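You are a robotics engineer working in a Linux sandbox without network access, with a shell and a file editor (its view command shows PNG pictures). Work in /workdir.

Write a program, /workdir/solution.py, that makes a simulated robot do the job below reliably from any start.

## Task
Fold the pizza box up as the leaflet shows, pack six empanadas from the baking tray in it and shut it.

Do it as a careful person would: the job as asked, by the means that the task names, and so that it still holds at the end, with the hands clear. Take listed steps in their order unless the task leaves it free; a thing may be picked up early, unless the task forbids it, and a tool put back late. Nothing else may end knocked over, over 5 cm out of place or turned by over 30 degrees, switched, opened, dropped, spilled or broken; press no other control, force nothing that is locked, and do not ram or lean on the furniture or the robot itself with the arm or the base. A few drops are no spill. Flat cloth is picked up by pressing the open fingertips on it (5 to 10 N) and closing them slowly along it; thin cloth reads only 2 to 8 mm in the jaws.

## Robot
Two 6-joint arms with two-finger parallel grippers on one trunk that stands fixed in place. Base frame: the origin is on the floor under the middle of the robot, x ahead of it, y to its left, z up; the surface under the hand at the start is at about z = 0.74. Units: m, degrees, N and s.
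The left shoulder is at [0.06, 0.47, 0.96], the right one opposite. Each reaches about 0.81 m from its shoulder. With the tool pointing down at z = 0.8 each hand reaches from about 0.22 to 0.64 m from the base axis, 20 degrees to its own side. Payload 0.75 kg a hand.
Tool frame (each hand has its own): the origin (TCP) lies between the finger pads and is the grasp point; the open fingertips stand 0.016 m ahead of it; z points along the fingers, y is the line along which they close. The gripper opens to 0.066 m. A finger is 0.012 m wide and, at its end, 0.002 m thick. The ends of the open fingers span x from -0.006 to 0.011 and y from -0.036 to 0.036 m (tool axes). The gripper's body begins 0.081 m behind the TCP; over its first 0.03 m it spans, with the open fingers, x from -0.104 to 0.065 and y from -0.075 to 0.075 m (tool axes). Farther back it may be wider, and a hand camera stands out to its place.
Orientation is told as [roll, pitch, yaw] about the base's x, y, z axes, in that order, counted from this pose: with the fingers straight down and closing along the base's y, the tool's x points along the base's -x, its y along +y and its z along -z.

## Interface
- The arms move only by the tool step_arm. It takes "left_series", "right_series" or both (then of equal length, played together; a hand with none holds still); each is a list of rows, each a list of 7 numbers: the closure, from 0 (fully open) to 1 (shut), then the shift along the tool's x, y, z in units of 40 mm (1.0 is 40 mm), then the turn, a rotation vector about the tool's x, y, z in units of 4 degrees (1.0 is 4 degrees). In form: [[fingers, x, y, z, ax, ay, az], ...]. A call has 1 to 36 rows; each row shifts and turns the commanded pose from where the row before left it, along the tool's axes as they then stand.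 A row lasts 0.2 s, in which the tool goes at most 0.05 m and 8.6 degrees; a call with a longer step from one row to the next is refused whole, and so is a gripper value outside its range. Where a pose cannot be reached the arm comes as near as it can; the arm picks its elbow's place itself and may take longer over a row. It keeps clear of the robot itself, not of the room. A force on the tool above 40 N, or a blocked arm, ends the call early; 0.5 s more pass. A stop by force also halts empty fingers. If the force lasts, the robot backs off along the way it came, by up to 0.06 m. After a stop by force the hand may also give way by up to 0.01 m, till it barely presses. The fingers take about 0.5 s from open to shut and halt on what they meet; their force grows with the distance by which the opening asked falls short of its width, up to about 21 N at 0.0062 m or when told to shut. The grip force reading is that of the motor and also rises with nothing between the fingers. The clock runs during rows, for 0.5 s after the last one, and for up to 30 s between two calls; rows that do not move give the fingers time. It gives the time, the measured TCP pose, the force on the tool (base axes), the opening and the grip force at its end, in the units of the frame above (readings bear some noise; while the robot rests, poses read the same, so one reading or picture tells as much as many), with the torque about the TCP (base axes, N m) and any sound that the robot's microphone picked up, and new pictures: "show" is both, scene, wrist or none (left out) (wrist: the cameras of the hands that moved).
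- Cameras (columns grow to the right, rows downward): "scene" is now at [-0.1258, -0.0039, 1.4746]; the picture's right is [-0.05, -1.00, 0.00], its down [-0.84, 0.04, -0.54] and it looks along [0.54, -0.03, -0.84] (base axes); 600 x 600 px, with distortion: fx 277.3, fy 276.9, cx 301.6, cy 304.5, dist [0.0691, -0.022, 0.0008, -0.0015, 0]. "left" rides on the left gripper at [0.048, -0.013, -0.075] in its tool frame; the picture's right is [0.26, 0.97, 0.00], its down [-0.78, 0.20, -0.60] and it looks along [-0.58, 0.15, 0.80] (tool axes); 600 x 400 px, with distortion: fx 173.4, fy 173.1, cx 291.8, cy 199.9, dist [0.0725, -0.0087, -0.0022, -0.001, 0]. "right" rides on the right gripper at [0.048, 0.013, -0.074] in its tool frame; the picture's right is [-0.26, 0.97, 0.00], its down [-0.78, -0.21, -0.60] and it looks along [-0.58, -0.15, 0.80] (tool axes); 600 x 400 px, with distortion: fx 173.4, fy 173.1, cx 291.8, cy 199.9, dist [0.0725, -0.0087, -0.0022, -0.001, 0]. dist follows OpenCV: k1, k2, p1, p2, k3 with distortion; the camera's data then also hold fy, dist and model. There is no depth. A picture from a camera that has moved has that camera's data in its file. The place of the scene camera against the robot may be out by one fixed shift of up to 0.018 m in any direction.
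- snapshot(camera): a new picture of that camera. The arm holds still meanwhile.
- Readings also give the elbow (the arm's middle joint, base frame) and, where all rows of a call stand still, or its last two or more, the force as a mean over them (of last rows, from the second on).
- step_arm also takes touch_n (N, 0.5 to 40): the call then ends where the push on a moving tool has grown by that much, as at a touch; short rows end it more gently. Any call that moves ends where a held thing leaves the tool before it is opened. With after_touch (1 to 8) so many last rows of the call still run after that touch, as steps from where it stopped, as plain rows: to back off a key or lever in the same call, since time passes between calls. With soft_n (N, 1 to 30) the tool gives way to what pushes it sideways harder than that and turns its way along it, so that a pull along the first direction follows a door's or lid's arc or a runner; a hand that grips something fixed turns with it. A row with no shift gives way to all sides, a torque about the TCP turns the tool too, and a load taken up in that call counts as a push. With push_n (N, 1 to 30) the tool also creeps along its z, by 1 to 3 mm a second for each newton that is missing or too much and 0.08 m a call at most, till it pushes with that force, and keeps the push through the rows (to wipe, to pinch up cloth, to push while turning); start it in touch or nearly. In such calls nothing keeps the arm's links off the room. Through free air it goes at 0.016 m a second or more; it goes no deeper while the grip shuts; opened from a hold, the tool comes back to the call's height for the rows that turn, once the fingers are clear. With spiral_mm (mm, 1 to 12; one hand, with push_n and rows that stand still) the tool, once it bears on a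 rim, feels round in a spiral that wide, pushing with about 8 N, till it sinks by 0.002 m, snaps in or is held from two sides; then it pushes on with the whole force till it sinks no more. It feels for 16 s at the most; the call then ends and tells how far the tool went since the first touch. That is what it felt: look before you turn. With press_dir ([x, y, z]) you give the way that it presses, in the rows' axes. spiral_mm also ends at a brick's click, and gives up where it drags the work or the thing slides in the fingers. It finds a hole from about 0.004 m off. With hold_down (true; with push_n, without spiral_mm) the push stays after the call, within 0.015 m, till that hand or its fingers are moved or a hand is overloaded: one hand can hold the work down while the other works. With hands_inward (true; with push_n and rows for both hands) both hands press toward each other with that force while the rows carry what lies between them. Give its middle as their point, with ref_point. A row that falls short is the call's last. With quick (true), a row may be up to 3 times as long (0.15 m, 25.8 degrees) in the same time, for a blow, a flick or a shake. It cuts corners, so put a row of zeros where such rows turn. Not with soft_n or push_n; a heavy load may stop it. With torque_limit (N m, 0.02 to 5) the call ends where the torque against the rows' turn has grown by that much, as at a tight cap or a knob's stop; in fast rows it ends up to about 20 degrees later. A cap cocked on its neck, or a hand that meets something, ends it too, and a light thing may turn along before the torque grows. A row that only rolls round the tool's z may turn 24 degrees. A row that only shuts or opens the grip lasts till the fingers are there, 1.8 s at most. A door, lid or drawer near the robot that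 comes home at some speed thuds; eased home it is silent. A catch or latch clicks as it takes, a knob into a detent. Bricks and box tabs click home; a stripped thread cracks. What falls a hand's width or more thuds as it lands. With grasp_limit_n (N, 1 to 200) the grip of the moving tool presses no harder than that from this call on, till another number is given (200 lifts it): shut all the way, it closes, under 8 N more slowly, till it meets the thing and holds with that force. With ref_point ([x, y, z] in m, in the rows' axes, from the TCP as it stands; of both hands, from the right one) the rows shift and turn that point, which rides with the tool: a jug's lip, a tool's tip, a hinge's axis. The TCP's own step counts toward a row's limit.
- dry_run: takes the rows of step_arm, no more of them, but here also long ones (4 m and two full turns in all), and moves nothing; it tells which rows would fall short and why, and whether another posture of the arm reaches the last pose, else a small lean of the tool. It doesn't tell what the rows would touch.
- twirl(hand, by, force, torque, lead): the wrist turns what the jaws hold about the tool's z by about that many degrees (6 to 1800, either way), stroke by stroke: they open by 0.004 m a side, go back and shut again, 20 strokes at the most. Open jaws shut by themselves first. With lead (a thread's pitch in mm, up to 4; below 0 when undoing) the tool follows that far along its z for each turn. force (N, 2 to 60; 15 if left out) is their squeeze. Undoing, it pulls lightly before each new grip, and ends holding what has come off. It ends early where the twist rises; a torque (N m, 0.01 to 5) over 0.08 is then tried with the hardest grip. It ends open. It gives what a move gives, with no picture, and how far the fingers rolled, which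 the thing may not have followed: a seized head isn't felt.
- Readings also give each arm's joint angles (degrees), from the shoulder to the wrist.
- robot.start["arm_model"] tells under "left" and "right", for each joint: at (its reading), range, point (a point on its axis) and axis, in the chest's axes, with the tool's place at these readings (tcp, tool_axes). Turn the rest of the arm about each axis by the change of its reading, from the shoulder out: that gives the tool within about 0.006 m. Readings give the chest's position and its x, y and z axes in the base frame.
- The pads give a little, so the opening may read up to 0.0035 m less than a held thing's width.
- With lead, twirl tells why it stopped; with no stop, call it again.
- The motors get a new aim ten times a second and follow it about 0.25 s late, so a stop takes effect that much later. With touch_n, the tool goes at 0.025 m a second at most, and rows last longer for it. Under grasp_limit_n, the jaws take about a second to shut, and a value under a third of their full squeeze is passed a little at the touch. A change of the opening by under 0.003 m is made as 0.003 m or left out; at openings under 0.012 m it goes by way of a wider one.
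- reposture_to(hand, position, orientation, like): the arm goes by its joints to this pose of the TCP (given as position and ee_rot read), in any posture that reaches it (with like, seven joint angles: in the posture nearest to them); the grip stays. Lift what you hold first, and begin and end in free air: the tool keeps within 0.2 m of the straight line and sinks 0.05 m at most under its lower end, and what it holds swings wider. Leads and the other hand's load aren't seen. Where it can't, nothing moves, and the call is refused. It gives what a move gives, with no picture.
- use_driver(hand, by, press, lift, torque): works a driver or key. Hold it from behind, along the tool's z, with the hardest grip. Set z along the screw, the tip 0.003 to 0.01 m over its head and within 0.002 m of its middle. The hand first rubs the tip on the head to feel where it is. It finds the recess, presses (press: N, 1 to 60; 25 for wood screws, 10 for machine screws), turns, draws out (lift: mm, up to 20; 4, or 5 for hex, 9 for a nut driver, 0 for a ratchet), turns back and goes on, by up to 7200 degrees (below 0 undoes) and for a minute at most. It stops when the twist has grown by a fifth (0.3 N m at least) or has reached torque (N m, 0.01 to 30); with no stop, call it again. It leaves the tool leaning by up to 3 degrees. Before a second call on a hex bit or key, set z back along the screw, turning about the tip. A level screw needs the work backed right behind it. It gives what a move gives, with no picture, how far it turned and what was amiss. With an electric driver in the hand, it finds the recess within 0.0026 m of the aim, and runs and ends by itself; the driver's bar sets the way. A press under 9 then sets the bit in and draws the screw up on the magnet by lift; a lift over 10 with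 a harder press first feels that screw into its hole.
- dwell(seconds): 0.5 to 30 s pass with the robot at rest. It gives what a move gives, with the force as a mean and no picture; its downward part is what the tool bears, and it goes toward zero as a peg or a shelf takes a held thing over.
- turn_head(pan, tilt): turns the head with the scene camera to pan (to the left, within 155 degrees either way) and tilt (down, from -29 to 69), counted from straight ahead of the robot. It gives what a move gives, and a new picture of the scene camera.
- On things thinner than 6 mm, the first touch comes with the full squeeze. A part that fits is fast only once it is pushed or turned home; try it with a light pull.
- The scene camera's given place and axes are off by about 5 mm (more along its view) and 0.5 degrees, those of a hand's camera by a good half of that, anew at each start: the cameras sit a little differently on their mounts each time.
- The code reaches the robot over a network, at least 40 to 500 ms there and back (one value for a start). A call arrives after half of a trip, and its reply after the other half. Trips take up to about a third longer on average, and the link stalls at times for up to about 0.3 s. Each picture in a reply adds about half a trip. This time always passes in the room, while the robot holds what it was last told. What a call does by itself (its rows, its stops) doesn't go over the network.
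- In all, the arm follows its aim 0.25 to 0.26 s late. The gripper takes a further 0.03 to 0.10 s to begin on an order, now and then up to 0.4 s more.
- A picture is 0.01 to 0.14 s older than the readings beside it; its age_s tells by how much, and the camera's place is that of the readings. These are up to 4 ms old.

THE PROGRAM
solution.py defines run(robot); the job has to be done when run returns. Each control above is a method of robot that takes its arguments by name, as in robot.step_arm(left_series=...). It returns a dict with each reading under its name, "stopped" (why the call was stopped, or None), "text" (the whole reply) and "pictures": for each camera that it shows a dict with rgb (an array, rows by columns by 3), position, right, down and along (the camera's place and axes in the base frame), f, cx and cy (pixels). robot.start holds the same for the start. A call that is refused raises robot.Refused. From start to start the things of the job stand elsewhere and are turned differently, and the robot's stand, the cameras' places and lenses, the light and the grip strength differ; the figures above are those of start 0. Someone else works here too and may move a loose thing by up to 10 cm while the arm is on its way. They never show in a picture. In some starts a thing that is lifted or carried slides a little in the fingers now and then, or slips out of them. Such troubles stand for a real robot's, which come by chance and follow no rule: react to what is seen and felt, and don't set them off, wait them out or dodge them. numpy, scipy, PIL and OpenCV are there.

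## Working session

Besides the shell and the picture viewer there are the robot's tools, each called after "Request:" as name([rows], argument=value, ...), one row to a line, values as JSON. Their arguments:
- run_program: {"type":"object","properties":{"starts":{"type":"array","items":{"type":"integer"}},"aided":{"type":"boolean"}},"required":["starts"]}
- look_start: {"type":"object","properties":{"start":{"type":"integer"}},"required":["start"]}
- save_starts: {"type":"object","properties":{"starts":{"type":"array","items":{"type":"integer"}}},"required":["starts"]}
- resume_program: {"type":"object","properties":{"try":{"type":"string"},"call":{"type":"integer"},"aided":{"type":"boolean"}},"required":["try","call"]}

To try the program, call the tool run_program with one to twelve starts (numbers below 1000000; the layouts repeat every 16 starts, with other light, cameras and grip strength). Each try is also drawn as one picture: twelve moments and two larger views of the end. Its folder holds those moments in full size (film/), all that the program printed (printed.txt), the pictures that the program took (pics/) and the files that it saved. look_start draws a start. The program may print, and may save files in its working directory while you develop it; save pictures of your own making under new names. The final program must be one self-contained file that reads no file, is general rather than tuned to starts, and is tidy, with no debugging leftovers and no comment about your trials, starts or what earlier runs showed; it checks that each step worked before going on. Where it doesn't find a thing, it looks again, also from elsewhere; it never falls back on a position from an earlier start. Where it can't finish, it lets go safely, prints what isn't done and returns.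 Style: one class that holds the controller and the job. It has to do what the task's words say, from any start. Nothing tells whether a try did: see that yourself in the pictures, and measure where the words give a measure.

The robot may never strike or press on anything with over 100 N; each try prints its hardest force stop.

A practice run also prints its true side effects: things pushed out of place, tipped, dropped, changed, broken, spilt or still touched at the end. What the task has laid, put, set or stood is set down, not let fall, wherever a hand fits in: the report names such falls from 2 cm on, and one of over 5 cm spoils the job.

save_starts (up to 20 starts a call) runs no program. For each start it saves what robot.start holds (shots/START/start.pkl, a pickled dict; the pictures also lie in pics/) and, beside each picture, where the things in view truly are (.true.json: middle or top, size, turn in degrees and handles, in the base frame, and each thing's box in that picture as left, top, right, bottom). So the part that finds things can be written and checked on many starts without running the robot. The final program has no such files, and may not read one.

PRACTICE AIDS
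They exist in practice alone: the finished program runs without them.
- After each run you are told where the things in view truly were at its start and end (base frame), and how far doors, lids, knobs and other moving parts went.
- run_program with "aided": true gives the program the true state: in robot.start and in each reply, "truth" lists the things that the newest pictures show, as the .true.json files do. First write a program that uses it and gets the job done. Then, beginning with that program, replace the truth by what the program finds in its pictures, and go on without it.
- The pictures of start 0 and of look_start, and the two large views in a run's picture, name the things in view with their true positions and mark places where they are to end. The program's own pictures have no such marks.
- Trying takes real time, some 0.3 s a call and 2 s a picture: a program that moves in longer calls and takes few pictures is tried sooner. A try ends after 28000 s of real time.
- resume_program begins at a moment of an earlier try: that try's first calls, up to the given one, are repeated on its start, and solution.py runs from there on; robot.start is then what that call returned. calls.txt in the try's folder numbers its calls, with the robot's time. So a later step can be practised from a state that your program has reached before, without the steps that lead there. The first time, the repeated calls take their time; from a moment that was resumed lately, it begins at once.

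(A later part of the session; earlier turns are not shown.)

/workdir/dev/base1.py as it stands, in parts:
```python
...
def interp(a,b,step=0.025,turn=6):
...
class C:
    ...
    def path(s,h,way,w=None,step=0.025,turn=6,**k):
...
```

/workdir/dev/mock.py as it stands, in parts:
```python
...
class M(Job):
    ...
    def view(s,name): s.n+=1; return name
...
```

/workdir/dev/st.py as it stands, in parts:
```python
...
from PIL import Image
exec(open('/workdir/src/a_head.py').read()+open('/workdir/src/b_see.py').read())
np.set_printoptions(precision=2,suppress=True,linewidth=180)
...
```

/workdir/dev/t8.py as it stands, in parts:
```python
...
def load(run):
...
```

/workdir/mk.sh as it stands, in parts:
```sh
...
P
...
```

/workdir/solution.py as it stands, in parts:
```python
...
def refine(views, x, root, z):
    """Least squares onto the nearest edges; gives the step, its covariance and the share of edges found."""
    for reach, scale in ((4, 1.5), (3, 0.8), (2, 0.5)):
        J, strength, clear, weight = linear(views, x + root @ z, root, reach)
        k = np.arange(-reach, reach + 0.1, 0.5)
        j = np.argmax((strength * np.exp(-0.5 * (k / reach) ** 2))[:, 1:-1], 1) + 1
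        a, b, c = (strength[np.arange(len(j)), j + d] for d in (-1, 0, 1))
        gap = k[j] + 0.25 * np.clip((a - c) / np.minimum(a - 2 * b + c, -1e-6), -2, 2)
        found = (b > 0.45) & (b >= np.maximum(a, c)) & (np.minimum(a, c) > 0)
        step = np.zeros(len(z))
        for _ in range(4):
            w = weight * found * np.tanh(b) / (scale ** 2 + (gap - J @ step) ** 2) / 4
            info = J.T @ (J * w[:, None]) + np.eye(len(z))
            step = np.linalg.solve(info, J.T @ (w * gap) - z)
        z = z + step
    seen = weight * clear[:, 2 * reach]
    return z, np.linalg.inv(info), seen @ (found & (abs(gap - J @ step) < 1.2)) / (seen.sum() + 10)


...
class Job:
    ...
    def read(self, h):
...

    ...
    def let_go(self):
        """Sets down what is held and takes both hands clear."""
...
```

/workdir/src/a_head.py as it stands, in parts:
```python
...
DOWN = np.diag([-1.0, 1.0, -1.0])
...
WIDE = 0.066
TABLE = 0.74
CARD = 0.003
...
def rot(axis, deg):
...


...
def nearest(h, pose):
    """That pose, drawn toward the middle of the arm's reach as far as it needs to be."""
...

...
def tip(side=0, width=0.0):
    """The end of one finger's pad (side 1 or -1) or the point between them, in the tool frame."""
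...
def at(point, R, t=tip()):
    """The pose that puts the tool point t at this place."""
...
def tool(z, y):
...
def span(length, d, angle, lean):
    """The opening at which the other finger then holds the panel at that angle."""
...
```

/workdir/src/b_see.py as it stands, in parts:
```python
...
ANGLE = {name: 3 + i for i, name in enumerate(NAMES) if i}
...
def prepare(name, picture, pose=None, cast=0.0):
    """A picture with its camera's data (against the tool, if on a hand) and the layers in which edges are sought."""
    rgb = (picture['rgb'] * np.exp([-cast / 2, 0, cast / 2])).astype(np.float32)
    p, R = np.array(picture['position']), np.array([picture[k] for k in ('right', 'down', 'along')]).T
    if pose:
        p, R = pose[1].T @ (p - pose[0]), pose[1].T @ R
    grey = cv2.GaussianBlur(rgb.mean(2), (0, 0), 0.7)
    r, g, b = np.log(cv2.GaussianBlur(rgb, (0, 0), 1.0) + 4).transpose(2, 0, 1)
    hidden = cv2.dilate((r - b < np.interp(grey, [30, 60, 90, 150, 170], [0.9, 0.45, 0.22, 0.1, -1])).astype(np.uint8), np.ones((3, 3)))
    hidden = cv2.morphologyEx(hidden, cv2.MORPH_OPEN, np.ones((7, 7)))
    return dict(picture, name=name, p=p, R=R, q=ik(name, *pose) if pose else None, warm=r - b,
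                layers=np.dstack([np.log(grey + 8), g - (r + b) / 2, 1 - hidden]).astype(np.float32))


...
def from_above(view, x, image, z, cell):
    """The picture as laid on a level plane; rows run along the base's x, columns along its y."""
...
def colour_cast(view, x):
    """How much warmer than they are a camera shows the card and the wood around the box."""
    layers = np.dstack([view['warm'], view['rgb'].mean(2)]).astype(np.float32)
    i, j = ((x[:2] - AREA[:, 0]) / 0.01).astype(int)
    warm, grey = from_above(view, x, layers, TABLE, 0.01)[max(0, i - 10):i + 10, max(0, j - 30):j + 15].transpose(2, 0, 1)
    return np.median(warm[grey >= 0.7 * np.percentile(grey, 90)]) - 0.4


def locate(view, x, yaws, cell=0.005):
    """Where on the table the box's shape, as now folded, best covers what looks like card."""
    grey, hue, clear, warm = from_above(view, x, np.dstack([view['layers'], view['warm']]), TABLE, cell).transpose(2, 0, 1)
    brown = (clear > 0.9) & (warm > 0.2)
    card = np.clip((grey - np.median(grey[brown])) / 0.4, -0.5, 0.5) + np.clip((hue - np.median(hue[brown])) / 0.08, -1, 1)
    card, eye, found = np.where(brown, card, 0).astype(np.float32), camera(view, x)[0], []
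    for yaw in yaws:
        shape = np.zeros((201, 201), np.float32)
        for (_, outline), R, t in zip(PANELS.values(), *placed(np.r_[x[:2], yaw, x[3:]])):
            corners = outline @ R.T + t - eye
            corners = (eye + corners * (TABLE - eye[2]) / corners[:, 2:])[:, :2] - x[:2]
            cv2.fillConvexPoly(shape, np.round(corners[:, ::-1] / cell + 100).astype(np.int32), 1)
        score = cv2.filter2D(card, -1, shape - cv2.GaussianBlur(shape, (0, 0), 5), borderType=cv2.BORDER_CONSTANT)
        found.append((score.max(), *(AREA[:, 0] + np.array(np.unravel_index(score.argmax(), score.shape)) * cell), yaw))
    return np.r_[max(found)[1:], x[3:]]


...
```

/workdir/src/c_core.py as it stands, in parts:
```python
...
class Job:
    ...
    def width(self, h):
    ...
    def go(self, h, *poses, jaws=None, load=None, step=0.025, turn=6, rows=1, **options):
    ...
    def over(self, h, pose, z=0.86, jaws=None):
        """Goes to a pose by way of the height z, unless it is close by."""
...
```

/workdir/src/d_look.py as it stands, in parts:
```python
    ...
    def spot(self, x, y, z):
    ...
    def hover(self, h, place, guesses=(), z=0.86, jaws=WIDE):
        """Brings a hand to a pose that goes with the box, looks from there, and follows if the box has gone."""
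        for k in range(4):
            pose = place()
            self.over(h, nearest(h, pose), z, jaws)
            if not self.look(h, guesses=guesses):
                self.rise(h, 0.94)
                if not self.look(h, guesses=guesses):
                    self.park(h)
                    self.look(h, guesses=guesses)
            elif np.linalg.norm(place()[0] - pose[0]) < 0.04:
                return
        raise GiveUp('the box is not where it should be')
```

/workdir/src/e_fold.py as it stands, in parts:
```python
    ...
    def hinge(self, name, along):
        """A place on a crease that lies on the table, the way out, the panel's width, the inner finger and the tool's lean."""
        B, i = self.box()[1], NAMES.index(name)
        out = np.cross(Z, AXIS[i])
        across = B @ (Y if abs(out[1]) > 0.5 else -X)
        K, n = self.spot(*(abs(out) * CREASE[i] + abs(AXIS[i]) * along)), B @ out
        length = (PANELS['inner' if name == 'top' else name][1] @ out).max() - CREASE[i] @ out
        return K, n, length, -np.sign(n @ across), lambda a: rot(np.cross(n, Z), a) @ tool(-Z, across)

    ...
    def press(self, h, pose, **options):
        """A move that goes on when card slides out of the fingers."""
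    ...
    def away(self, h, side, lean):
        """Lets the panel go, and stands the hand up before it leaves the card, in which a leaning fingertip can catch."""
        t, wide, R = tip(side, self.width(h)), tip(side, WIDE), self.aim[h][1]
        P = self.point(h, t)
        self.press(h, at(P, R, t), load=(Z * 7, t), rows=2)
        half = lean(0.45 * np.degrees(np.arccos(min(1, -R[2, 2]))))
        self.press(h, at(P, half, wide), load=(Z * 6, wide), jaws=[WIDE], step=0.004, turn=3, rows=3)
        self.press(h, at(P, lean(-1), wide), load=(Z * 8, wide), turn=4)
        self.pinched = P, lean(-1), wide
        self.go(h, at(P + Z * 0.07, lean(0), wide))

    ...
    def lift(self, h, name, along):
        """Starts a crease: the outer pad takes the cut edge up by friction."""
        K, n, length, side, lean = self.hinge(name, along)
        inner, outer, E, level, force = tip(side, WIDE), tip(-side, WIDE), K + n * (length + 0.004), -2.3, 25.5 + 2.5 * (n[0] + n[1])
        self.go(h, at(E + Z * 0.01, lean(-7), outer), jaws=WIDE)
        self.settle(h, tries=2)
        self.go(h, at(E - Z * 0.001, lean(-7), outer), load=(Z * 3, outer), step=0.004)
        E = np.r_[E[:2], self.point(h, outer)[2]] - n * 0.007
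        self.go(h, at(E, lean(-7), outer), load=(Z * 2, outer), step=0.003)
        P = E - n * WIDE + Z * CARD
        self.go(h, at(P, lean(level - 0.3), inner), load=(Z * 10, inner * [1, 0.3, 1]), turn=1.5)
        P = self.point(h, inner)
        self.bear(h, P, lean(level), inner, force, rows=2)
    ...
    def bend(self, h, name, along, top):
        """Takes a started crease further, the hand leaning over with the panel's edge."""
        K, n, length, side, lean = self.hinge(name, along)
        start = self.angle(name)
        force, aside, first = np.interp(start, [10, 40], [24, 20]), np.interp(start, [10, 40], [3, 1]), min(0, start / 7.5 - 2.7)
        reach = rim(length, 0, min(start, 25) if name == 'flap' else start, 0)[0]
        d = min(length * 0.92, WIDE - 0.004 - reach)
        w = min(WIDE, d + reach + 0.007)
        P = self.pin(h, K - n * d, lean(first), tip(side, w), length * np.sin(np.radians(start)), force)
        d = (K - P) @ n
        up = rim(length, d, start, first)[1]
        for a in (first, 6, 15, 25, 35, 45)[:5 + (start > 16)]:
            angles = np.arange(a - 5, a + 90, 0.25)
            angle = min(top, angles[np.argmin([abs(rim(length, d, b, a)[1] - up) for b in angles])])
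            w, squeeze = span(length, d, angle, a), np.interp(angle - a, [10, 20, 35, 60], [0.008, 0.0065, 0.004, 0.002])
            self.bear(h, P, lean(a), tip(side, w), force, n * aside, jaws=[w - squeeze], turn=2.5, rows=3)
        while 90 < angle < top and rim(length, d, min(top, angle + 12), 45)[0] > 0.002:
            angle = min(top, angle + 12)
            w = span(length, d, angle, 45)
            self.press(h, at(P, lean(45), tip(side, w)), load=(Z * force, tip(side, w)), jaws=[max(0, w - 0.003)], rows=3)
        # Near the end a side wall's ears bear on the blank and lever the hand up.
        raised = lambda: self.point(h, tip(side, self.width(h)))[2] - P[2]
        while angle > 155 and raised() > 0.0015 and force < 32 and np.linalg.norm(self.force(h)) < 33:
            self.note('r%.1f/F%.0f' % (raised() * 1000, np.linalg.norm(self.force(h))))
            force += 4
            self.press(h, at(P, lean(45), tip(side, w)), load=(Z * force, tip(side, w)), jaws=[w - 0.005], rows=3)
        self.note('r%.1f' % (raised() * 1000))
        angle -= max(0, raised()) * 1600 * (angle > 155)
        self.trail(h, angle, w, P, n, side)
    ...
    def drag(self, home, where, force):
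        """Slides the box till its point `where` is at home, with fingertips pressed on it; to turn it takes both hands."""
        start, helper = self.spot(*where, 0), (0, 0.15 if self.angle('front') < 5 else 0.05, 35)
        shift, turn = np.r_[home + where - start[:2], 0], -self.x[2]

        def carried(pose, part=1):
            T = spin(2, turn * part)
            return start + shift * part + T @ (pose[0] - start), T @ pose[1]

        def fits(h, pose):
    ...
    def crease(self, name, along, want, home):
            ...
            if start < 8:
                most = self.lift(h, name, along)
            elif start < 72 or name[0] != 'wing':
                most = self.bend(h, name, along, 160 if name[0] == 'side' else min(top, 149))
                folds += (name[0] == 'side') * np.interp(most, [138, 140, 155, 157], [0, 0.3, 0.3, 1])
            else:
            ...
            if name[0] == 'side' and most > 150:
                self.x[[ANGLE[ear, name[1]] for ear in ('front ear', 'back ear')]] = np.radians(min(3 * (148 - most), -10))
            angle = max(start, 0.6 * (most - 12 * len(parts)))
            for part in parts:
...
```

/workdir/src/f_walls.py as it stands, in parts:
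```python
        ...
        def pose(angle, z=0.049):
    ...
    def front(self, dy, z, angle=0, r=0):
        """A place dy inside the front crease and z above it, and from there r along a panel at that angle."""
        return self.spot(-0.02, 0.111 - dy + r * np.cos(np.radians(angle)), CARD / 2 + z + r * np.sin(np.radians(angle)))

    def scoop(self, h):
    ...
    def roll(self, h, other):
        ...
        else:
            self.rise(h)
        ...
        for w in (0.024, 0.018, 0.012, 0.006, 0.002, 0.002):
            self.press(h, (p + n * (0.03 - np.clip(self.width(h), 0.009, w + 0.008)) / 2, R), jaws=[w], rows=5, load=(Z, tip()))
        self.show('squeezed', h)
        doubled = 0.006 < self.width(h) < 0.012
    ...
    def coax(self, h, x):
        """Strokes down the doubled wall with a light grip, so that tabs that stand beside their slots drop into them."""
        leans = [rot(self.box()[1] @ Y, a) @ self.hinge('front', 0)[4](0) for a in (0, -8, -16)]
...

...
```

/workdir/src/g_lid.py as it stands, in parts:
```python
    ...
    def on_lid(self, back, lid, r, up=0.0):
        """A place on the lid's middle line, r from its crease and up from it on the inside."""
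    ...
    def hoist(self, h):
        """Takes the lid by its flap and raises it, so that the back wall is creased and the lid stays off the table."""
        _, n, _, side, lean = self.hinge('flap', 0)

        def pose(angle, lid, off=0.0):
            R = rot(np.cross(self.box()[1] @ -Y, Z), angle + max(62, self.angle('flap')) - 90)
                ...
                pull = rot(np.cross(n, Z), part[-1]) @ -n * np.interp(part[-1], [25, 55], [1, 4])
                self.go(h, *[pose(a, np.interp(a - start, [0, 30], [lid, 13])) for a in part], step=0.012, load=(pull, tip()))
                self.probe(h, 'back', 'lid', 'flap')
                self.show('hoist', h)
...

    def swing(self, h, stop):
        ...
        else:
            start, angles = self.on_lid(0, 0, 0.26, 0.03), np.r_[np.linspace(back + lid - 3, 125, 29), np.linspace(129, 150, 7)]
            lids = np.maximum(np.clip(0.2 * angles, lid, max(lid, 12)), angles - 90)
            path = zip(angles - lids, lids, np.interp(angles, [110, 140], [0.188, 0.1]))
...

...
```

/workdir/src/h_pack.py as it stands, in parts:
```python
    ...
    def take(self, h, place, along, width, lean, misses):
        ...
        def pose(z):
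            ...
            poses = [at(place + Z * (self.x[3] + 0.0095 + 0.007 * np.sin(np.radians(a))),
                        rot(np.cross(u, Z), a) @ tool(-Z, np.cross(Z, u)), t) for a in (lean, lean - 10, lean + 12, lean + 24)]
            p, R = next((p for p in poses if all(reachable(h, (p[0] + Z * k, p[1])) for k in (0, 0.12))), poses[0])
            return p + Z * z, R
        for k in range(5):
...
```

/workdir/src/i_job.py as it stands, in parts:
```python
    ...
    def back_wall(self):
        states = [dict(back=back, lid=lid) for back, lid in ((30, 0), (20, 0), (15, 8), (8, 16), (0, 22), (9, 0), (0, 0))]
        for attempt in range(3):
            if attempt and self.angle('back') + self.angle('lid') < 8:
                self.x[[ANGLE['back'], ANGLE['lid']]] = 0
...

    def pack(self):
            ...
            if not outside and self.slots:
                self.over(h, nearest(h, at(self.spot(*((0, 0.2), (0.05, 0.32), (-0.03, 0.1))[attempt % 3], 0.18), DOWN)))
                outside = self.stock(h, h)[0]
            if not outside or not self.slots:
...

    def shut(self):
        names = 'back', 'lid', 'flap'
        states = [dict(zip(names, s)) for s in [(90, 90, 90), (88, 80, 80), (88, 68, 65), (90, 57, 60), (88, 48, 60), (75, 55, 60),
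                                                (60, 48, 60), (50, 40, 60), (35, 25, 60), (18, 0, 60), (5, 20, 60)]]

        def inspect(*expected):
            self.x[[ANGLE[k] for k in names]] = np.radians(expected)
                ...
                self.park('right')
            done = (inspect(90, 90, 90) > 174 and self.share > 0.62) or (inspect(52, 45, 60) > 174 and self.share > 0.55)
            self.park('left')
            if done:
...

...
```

```bash
cd /workdir && python3 - <<'E'
import sys,re
sys.path.insert(0,'dev'); from sub import sub
sub('b_see.py','''    hidden = cv2.dilate((r - b < np.interp(grey, [30, 60, 90, 150, 170], [0.9, 0.45, 0.22, 0.1, -1])).astype(np.uint8), np.ones((3, 3)))
''','''    hidden = r - b < np.interp(grey, [30, 60, 90, 150, 170], [0.9, 0.45, 0.22, 0.1, -1])
    hidden = cv2.dilate(hidden.astype(np.uint8), np.ones((3, 3)))
''')
sub('b_see.py','''    warm, grey = from_above(view, x, layers, TABLE, 0.01)[max(0, i - 10):i + 10, max(0, j - 30):j + 15].transpose(2, 0, 1)
''','''    near = from_above(view, x, layers, TABLE, 0.01)[max(0, i - 10):i + 10, max(0, j - 30):j + 15]
    warm, grey = near.transpose(2, 0, 1)
''')
sub('b_see.py','''    grey, hue, clear, warm = from_above(view, x, np.dstack([view['layers'], view['warm']]), TABLE, cell).transpose(2, 0, 1)
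''','''    layers = np.dstack([view['layers'], view['warm']])
    grey, hue, clear, warm = from_above(view, x, layers, TABLE, cell).transpose(2, 0, 1)
''')
sub('b_see.py','''    card = np.clip((grey - np.median(grey[brown])) / 0.4, -0.5, 0.5) + np.clip((hue - np.median(hue[brown])) / 0.08, -1, 1)
''','''    card = np.clip((grey - np.median(grey[brown])) / 0.4, -0.5, 0.5)
    card += np.clip((hue - np.median(hue[brown])) / 0.08, -1, 1)
''')
sub('e_fold.py','''"""A place on a crease that lies on the table, the way out, the panel's width, the inner finger and the tool's lean."""''',
'''"""For a crease on the table: a place on it, the way out, the panel's width, the inner finger, the lean."""''')
sub('e_fold.py','''"""Lets the panel go, and stands the hand up before it leaves the card, in which a leaning fingertip can catch."""''',
'''"""Lets the panel go, and stands the hand up before it leaves: a leaning fingertip can catch in the card."""''')
sub('e_fold.py','''        inner, outer, E, level, force = tip(side, WIDE), tip(-side, WIDE), K + n * (length + 0.004), -2.3, 25.5 + 2.5 * (n[0] + n[1])
''','''        inner, outer, E = tip(side, WIDE), tip(-side, WIDE), K + n * (length + 0.004)
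        level, force = -2.3, 25.5 + 2.5 * (n[0] + n[1])
''')
sub('e_fold.py','''        force, aside, first = np.interp(start, [10, 40], [24, 20]), np.interp(start, [10, 40], [3, 1]), min(0, start / 7.5 - 2.7)
''','''        force, aside = np.interp(start, [10, 40], [24, 20]), np.interp(start, [10, 40], [3, 1])
        first = min(0, start / 7.5 - 2.7)
''')
sub('e_fold.py','''            w, squeeze = span(length, d, angle, a), np.interp(angle - a, [10, 20, 35, 60], [0.008, 0.0065, 0.004, 0.002])
''','''            w = span(length, d, angle, a)
            squeeze = np.interp(angle - a, [10, 20, 35, 60], [0.008, 0.0065, 0.004, 0.002])
''')
sub('e_fold.py','''            self.press(h, at(P, lean(45), tip(side, w)), load=(Z * force, tip(side, w)), jaws=[max(0, w - 0.003)], rows=3)
''','''            t = tip(side, w)
            self.press(h, at(P, lean(45), t), load=(Z * force, t), jaws=[max(0, w - 0.003)], rows=3)
''')
sub('e_fold.py','''"""Slides the box till its point `where` is at home, with fingertips pressed on it; to turn it takes both hands."""''',
'''"""Slides the box under the fingertips till its point `where` is at home; to turn it takes both hands."""''')
sub('e_fold.py','''                self.x[[ANGLE[ear, name[1]] for ear in ('front ear', 'back ear')]] = np.radians(min(3 * (148 - most), -10))
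''','''                ears = [ANGLE[ear, name[1]] for ear in ('front ear', 'back ear')]
                self.x[ears] = np.radians(min(3 * (148 - most), -10))
''')
sub('f_walls.py','''        return self.spot(-0.02, 0.111 - dy + r * np.cos(np.radians(angle)), CARD / 2 + z + r * np.sin(np.radians(angle)))
''','''        a = np.radians(angle)
        return self.spot(-0.02, 0.111 - dy + r * np.cos(a), CARD / 2 + z + r * np.sin(a))
''')
sub('f_walls.py','''            self.press(h, (p + n * (0.03 - np.clip(self.width(h), 0.009, w + 0.008)) / 2, R), jaws=[w], rows=5, load=(Z, tip()))
''','''            shift = n * (0.03 - np.clip(self.width(h), 0.009, w + 0.008)) / 2
            self.press(h, (p + shift, R), jaws=[w], rows=5, load=(Z, tip()))
''')
sub('f_walls.py','''"""Strokes down the doubled wall with a light grip, so that tabs that stand beside their slots drop into them."""''',
'''"""Strokes down the doubled wall with a light grip, so that tabs standing beside their slots drop in."""''')
sub('g_lid.py','''                self.go(h, *[pose(a, np.interp(a - start, [0, 30], [lid, 13])) for a in part], step=0.012, load=(pull, tip()))
''','''                path = [pose(a, np.interp(a - start, [0, 30], [lid, 13])) for a in part]
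                self.go(h, *path, step=0.012, load=(pull, tip()))
''')
sub('g_lid.py','''            start, angles = self.on_lid(0, 0, 0.26, 0.03), np.r_[np.linspace(back + lid - 3, 125, 29), np.linspace(129, 150, 7)]
''','''            start = self.on_lid(0, 0, 0.26, 0.03)
            angles = np.r_[np.linspace(back + lid - 3, 125, 29), np.linspace(129, 150, 7)]
''')
sub('h_pack.py','''                        rot(np.cross(u, Z), a) @ tool(-Z, np.cross(Z, u)), t) for a in (lean, lean - 10, lean + 12, lean + 24)]
''','''                        rot(np.cross(u, Z), a) @ tool(-Z, np.cross(Z, u)), t)
                     for a in (lean, lean - 10, lean + 12, lean + 24)]
''')
sub('i_job.py','''        states = [dict(back=back, lid=lid) for back, lid in ((30, 0), (20, 0), (15, 8), (8, 16), (0, 22), (9, 0), (0, 0))]
''','''        states = [dict(back=back, lid=lid)
                  for back, lid in ((30, 0), (20, 0), (15, 8), (8, 16), (0, 22), (9, 0), (0, 0))]
''')
sub('i_job.py','''                self.over(h, nearest(h, at(self.spot(*((0, 0.2), (0.05, 0.32), (-0.03, 0.1))[attempt % 3], 0.18), DOWN)))
''','''                x, y = ((0, 0.2), (0.05, 0.32), (-0.03, 0.1))[attempt % 3]
                self.over(h, nearest(h, at(self.spot(x, y, 0.18), DOWN)))
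''')
sub('i_job.py','''        states = [dict(zip(names, s)) for s in [(90, 90, 90), (88, 80, 80), (88, 68, 65), (90, 57, 60), (88, 48, 60), (75, 55, 60),
                                                (60, 48, 60), (50, 40, 60), (35, 25, 60), (18, 0, 60), (5, 20, 60)]]
''','''        states = [dict(zip(names, s)) for s in [(90, 90, 90), (88, 80, 80), (88, 68, 65), (90, 57, 60), (88, 48, 60),
                                                (75, 55, 60), (60, 48, 60), (50, 40, 60), (35, 25, 60), (18, 0, 60),
                                                (5, 20, 60)]]
''')
sub('i_job.py','''            done = (inspect(90, 90, 90) > 174 and self.share > 0.62) or (inspect(52, 45, 60) > 174 and self.share > 0.55)
''','''            done = any(inspect(*expected) > 174 and self.share > share
                       for expected, share in (((90, 90, 90), 0.62), ((52, 45, 60), 0.55)))
''')
E
cat src/z_run.py; tail -30 src/i_job.py
```

```text
    def work(self):
        steps, setbacks = self.steps(), 0
        while steps:
            try:
                steps[0][1]()
                steps.pop(0)
            except (GiveUp, self.robot.Refused) as trouble:
                self.let_go()
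                setbacks += 1
                if setbacks > 5:
                    print(f'Stopped: {trouble}. Not done: ' + ', '.join(what for what, _ in steps) + '.')
                    return
        print('The box is folded, packed and shut.')


def run(robot):
    Job(robot).work()
            else:
                p, R = self.aim['right']
                self.go('right', (p - self.box()[1] @ Y * 0.22 + Z * 0.02, R), step=0.012)
                self.park('right')
            done = any(inspect(*expected) > 174 and self.share > share
                       for expected, share in (((90, 90, 90), 0.62), ((52, 45, 60), 0.55)))
            self.park('left')
            if done:
                return
        raise GiveUp('the lid does not stay shut')

    def steps(self):
        return [('find the blank', self.survey), ('fold the side walls up', self.side_walls),
                ('fold the front ears in', self.front_ears), ('fold the front wall up', self.raise_front),
                ('lock the inner wall', self.lock_front), ('fold the back ears in', self.back_ears),
                ('fold the wings and the flap up', self.lid_flaps), ('fold the back wall up', self.back_wall),
                ('pack the empanadas', self.pack), ('shut the lid', self.shut)]

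    def let_go(self):
        """Sets down what is held and takes both hands clear."""
        for h in SIDE:
            try:
                if self.taken and self.taken[0] == h and self.width(h) > 0.015 > self.jaws[h]:
                    self.over(h, self.taken[1], 0.87)
                self.go(h, self.aim[h], rows=2)
                self.grip(h, min(WIDE, self.width(h) + 0.014), grasp_limit_n=200)
                self.park(h)
            except (GiveUp, self.robot.Refused):
                self.reposture(h, np.array([0.33, -0.53 * SIDE[h], 1.0]), DOWN)
        self.taken = None
```

```bash
cd /workdir && cat > src/z_run.py <<'E'

    def work(self):
        """Takes the steps in their order; after a setback it lets go and takes that step up again."""
        steps, setbacks = self.steps(), 0
        while steps and setbacks < 6:
            what, step = steps[0]
            try:
                step()
            except (GiveUp, self.robot.Refused, ValueError, TypeError) as trouble:
                print(f'Could not {what}: {trouble}.')
                self.let_go()
                setbacks += 1
            else:
                print(f'Done at {self.now["time"]:.0f} s: {what}.')
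                steps.pop(0)
        if steps:
            print('Not done: ' + ', '.join(what for what, _ in steps) + '.')


def run(robot):
    Job(robot).work()
E
python3 - <<'E'
s=open('/workdir/src/a_head.py').read()
if not s.startswith('"""'):
    s='''"""Folds a pizza box from its flat blank, packs six empanadas in it and shuts it.

The box is a model of hinged panels that is fitted to the edges in the pictures, together with the errors of the
joints and cameras. The arms are soft, so each command is set off by what the joints will give under its load.
"""
'''+s
    open('/workdir/src/a_head.py','w').write(s)
E
./mk.sh && python3 dev/mock.py 0 | grep -v take2; awk 'length>120{print FNR": "$0}' solution.py; grep -n -E "self\.(show|note|trail|probe|spotted)" solution.py; python3 - <<'E'
import ast,builtins
t=ast.parse(open('/workdir/solution.py').read())
# names assigned in a function and never read there
for f in ast.walk(t):
    if isinstance(f,ast.FunctionDef):
        st={n.id for n in ast.walk(f) if isinstance(n,ast.Name) and isinstance(n.ctx,ast.Store)}|{a.arg for a in f.args.args}
        ld={n.id for n in ast.walk(f) if isinstance(n,ast.Name) and isinstance(n.ctx,ast.Load)}
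        u=st-ld-{'_','self'}
        if u: print(f.name,u)
src=open('/workdir/solution.py').read()
import re
for f in ast.walk(t):
    if isinstance(f,ast.FunctionDef) and len(re.findall(r'\b%s\b'%f.name,src))<2: print('unused',f.name)
E
mkdir -p bak_092 && cp src/*.py bak_092/ && cp solution.py bak_092/solution_final.py; wc solution.py
```

```text
0 calls 772 rows 3118 pics 154
   front_ears>sweep near 0.168
hover {'k'}
crease {'side'}
hoist {'lean', 'side'}
above {'side'}
unused __init__
 1470 10069 75012 solution.py
```

```bash
cd /workdir && python3 - <<'E'
import sys,re
sys.path.insert(0,'dev'); from sub import sub
sub('d_look.py','''        for k in range(4):
            pose = place()''','''        for _ in range(4):
            pose = place()''')
sub('e_fold.py','''            K, n, length, side, lean = self.hinge(name, along)
            return at(K + n''','''            K, n, length, _, lean = self.hinge(name, along)
            return at(K + n''')
sub('g_lid.py','''        _, n, _, side, lean = self.hinge('flap', 0)

''','''        n = self.hinge('flap', 0)[1]

''')
E
./mk.sh && python3 dev/mock.py 0 | grep -v take2; cp src/*.py bak_092/ && cp solution.py bak_092/solution_final.py
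```

```text
0 calls 772 rows 3118 pics 154
   front_ears>sweep near 0.168
```

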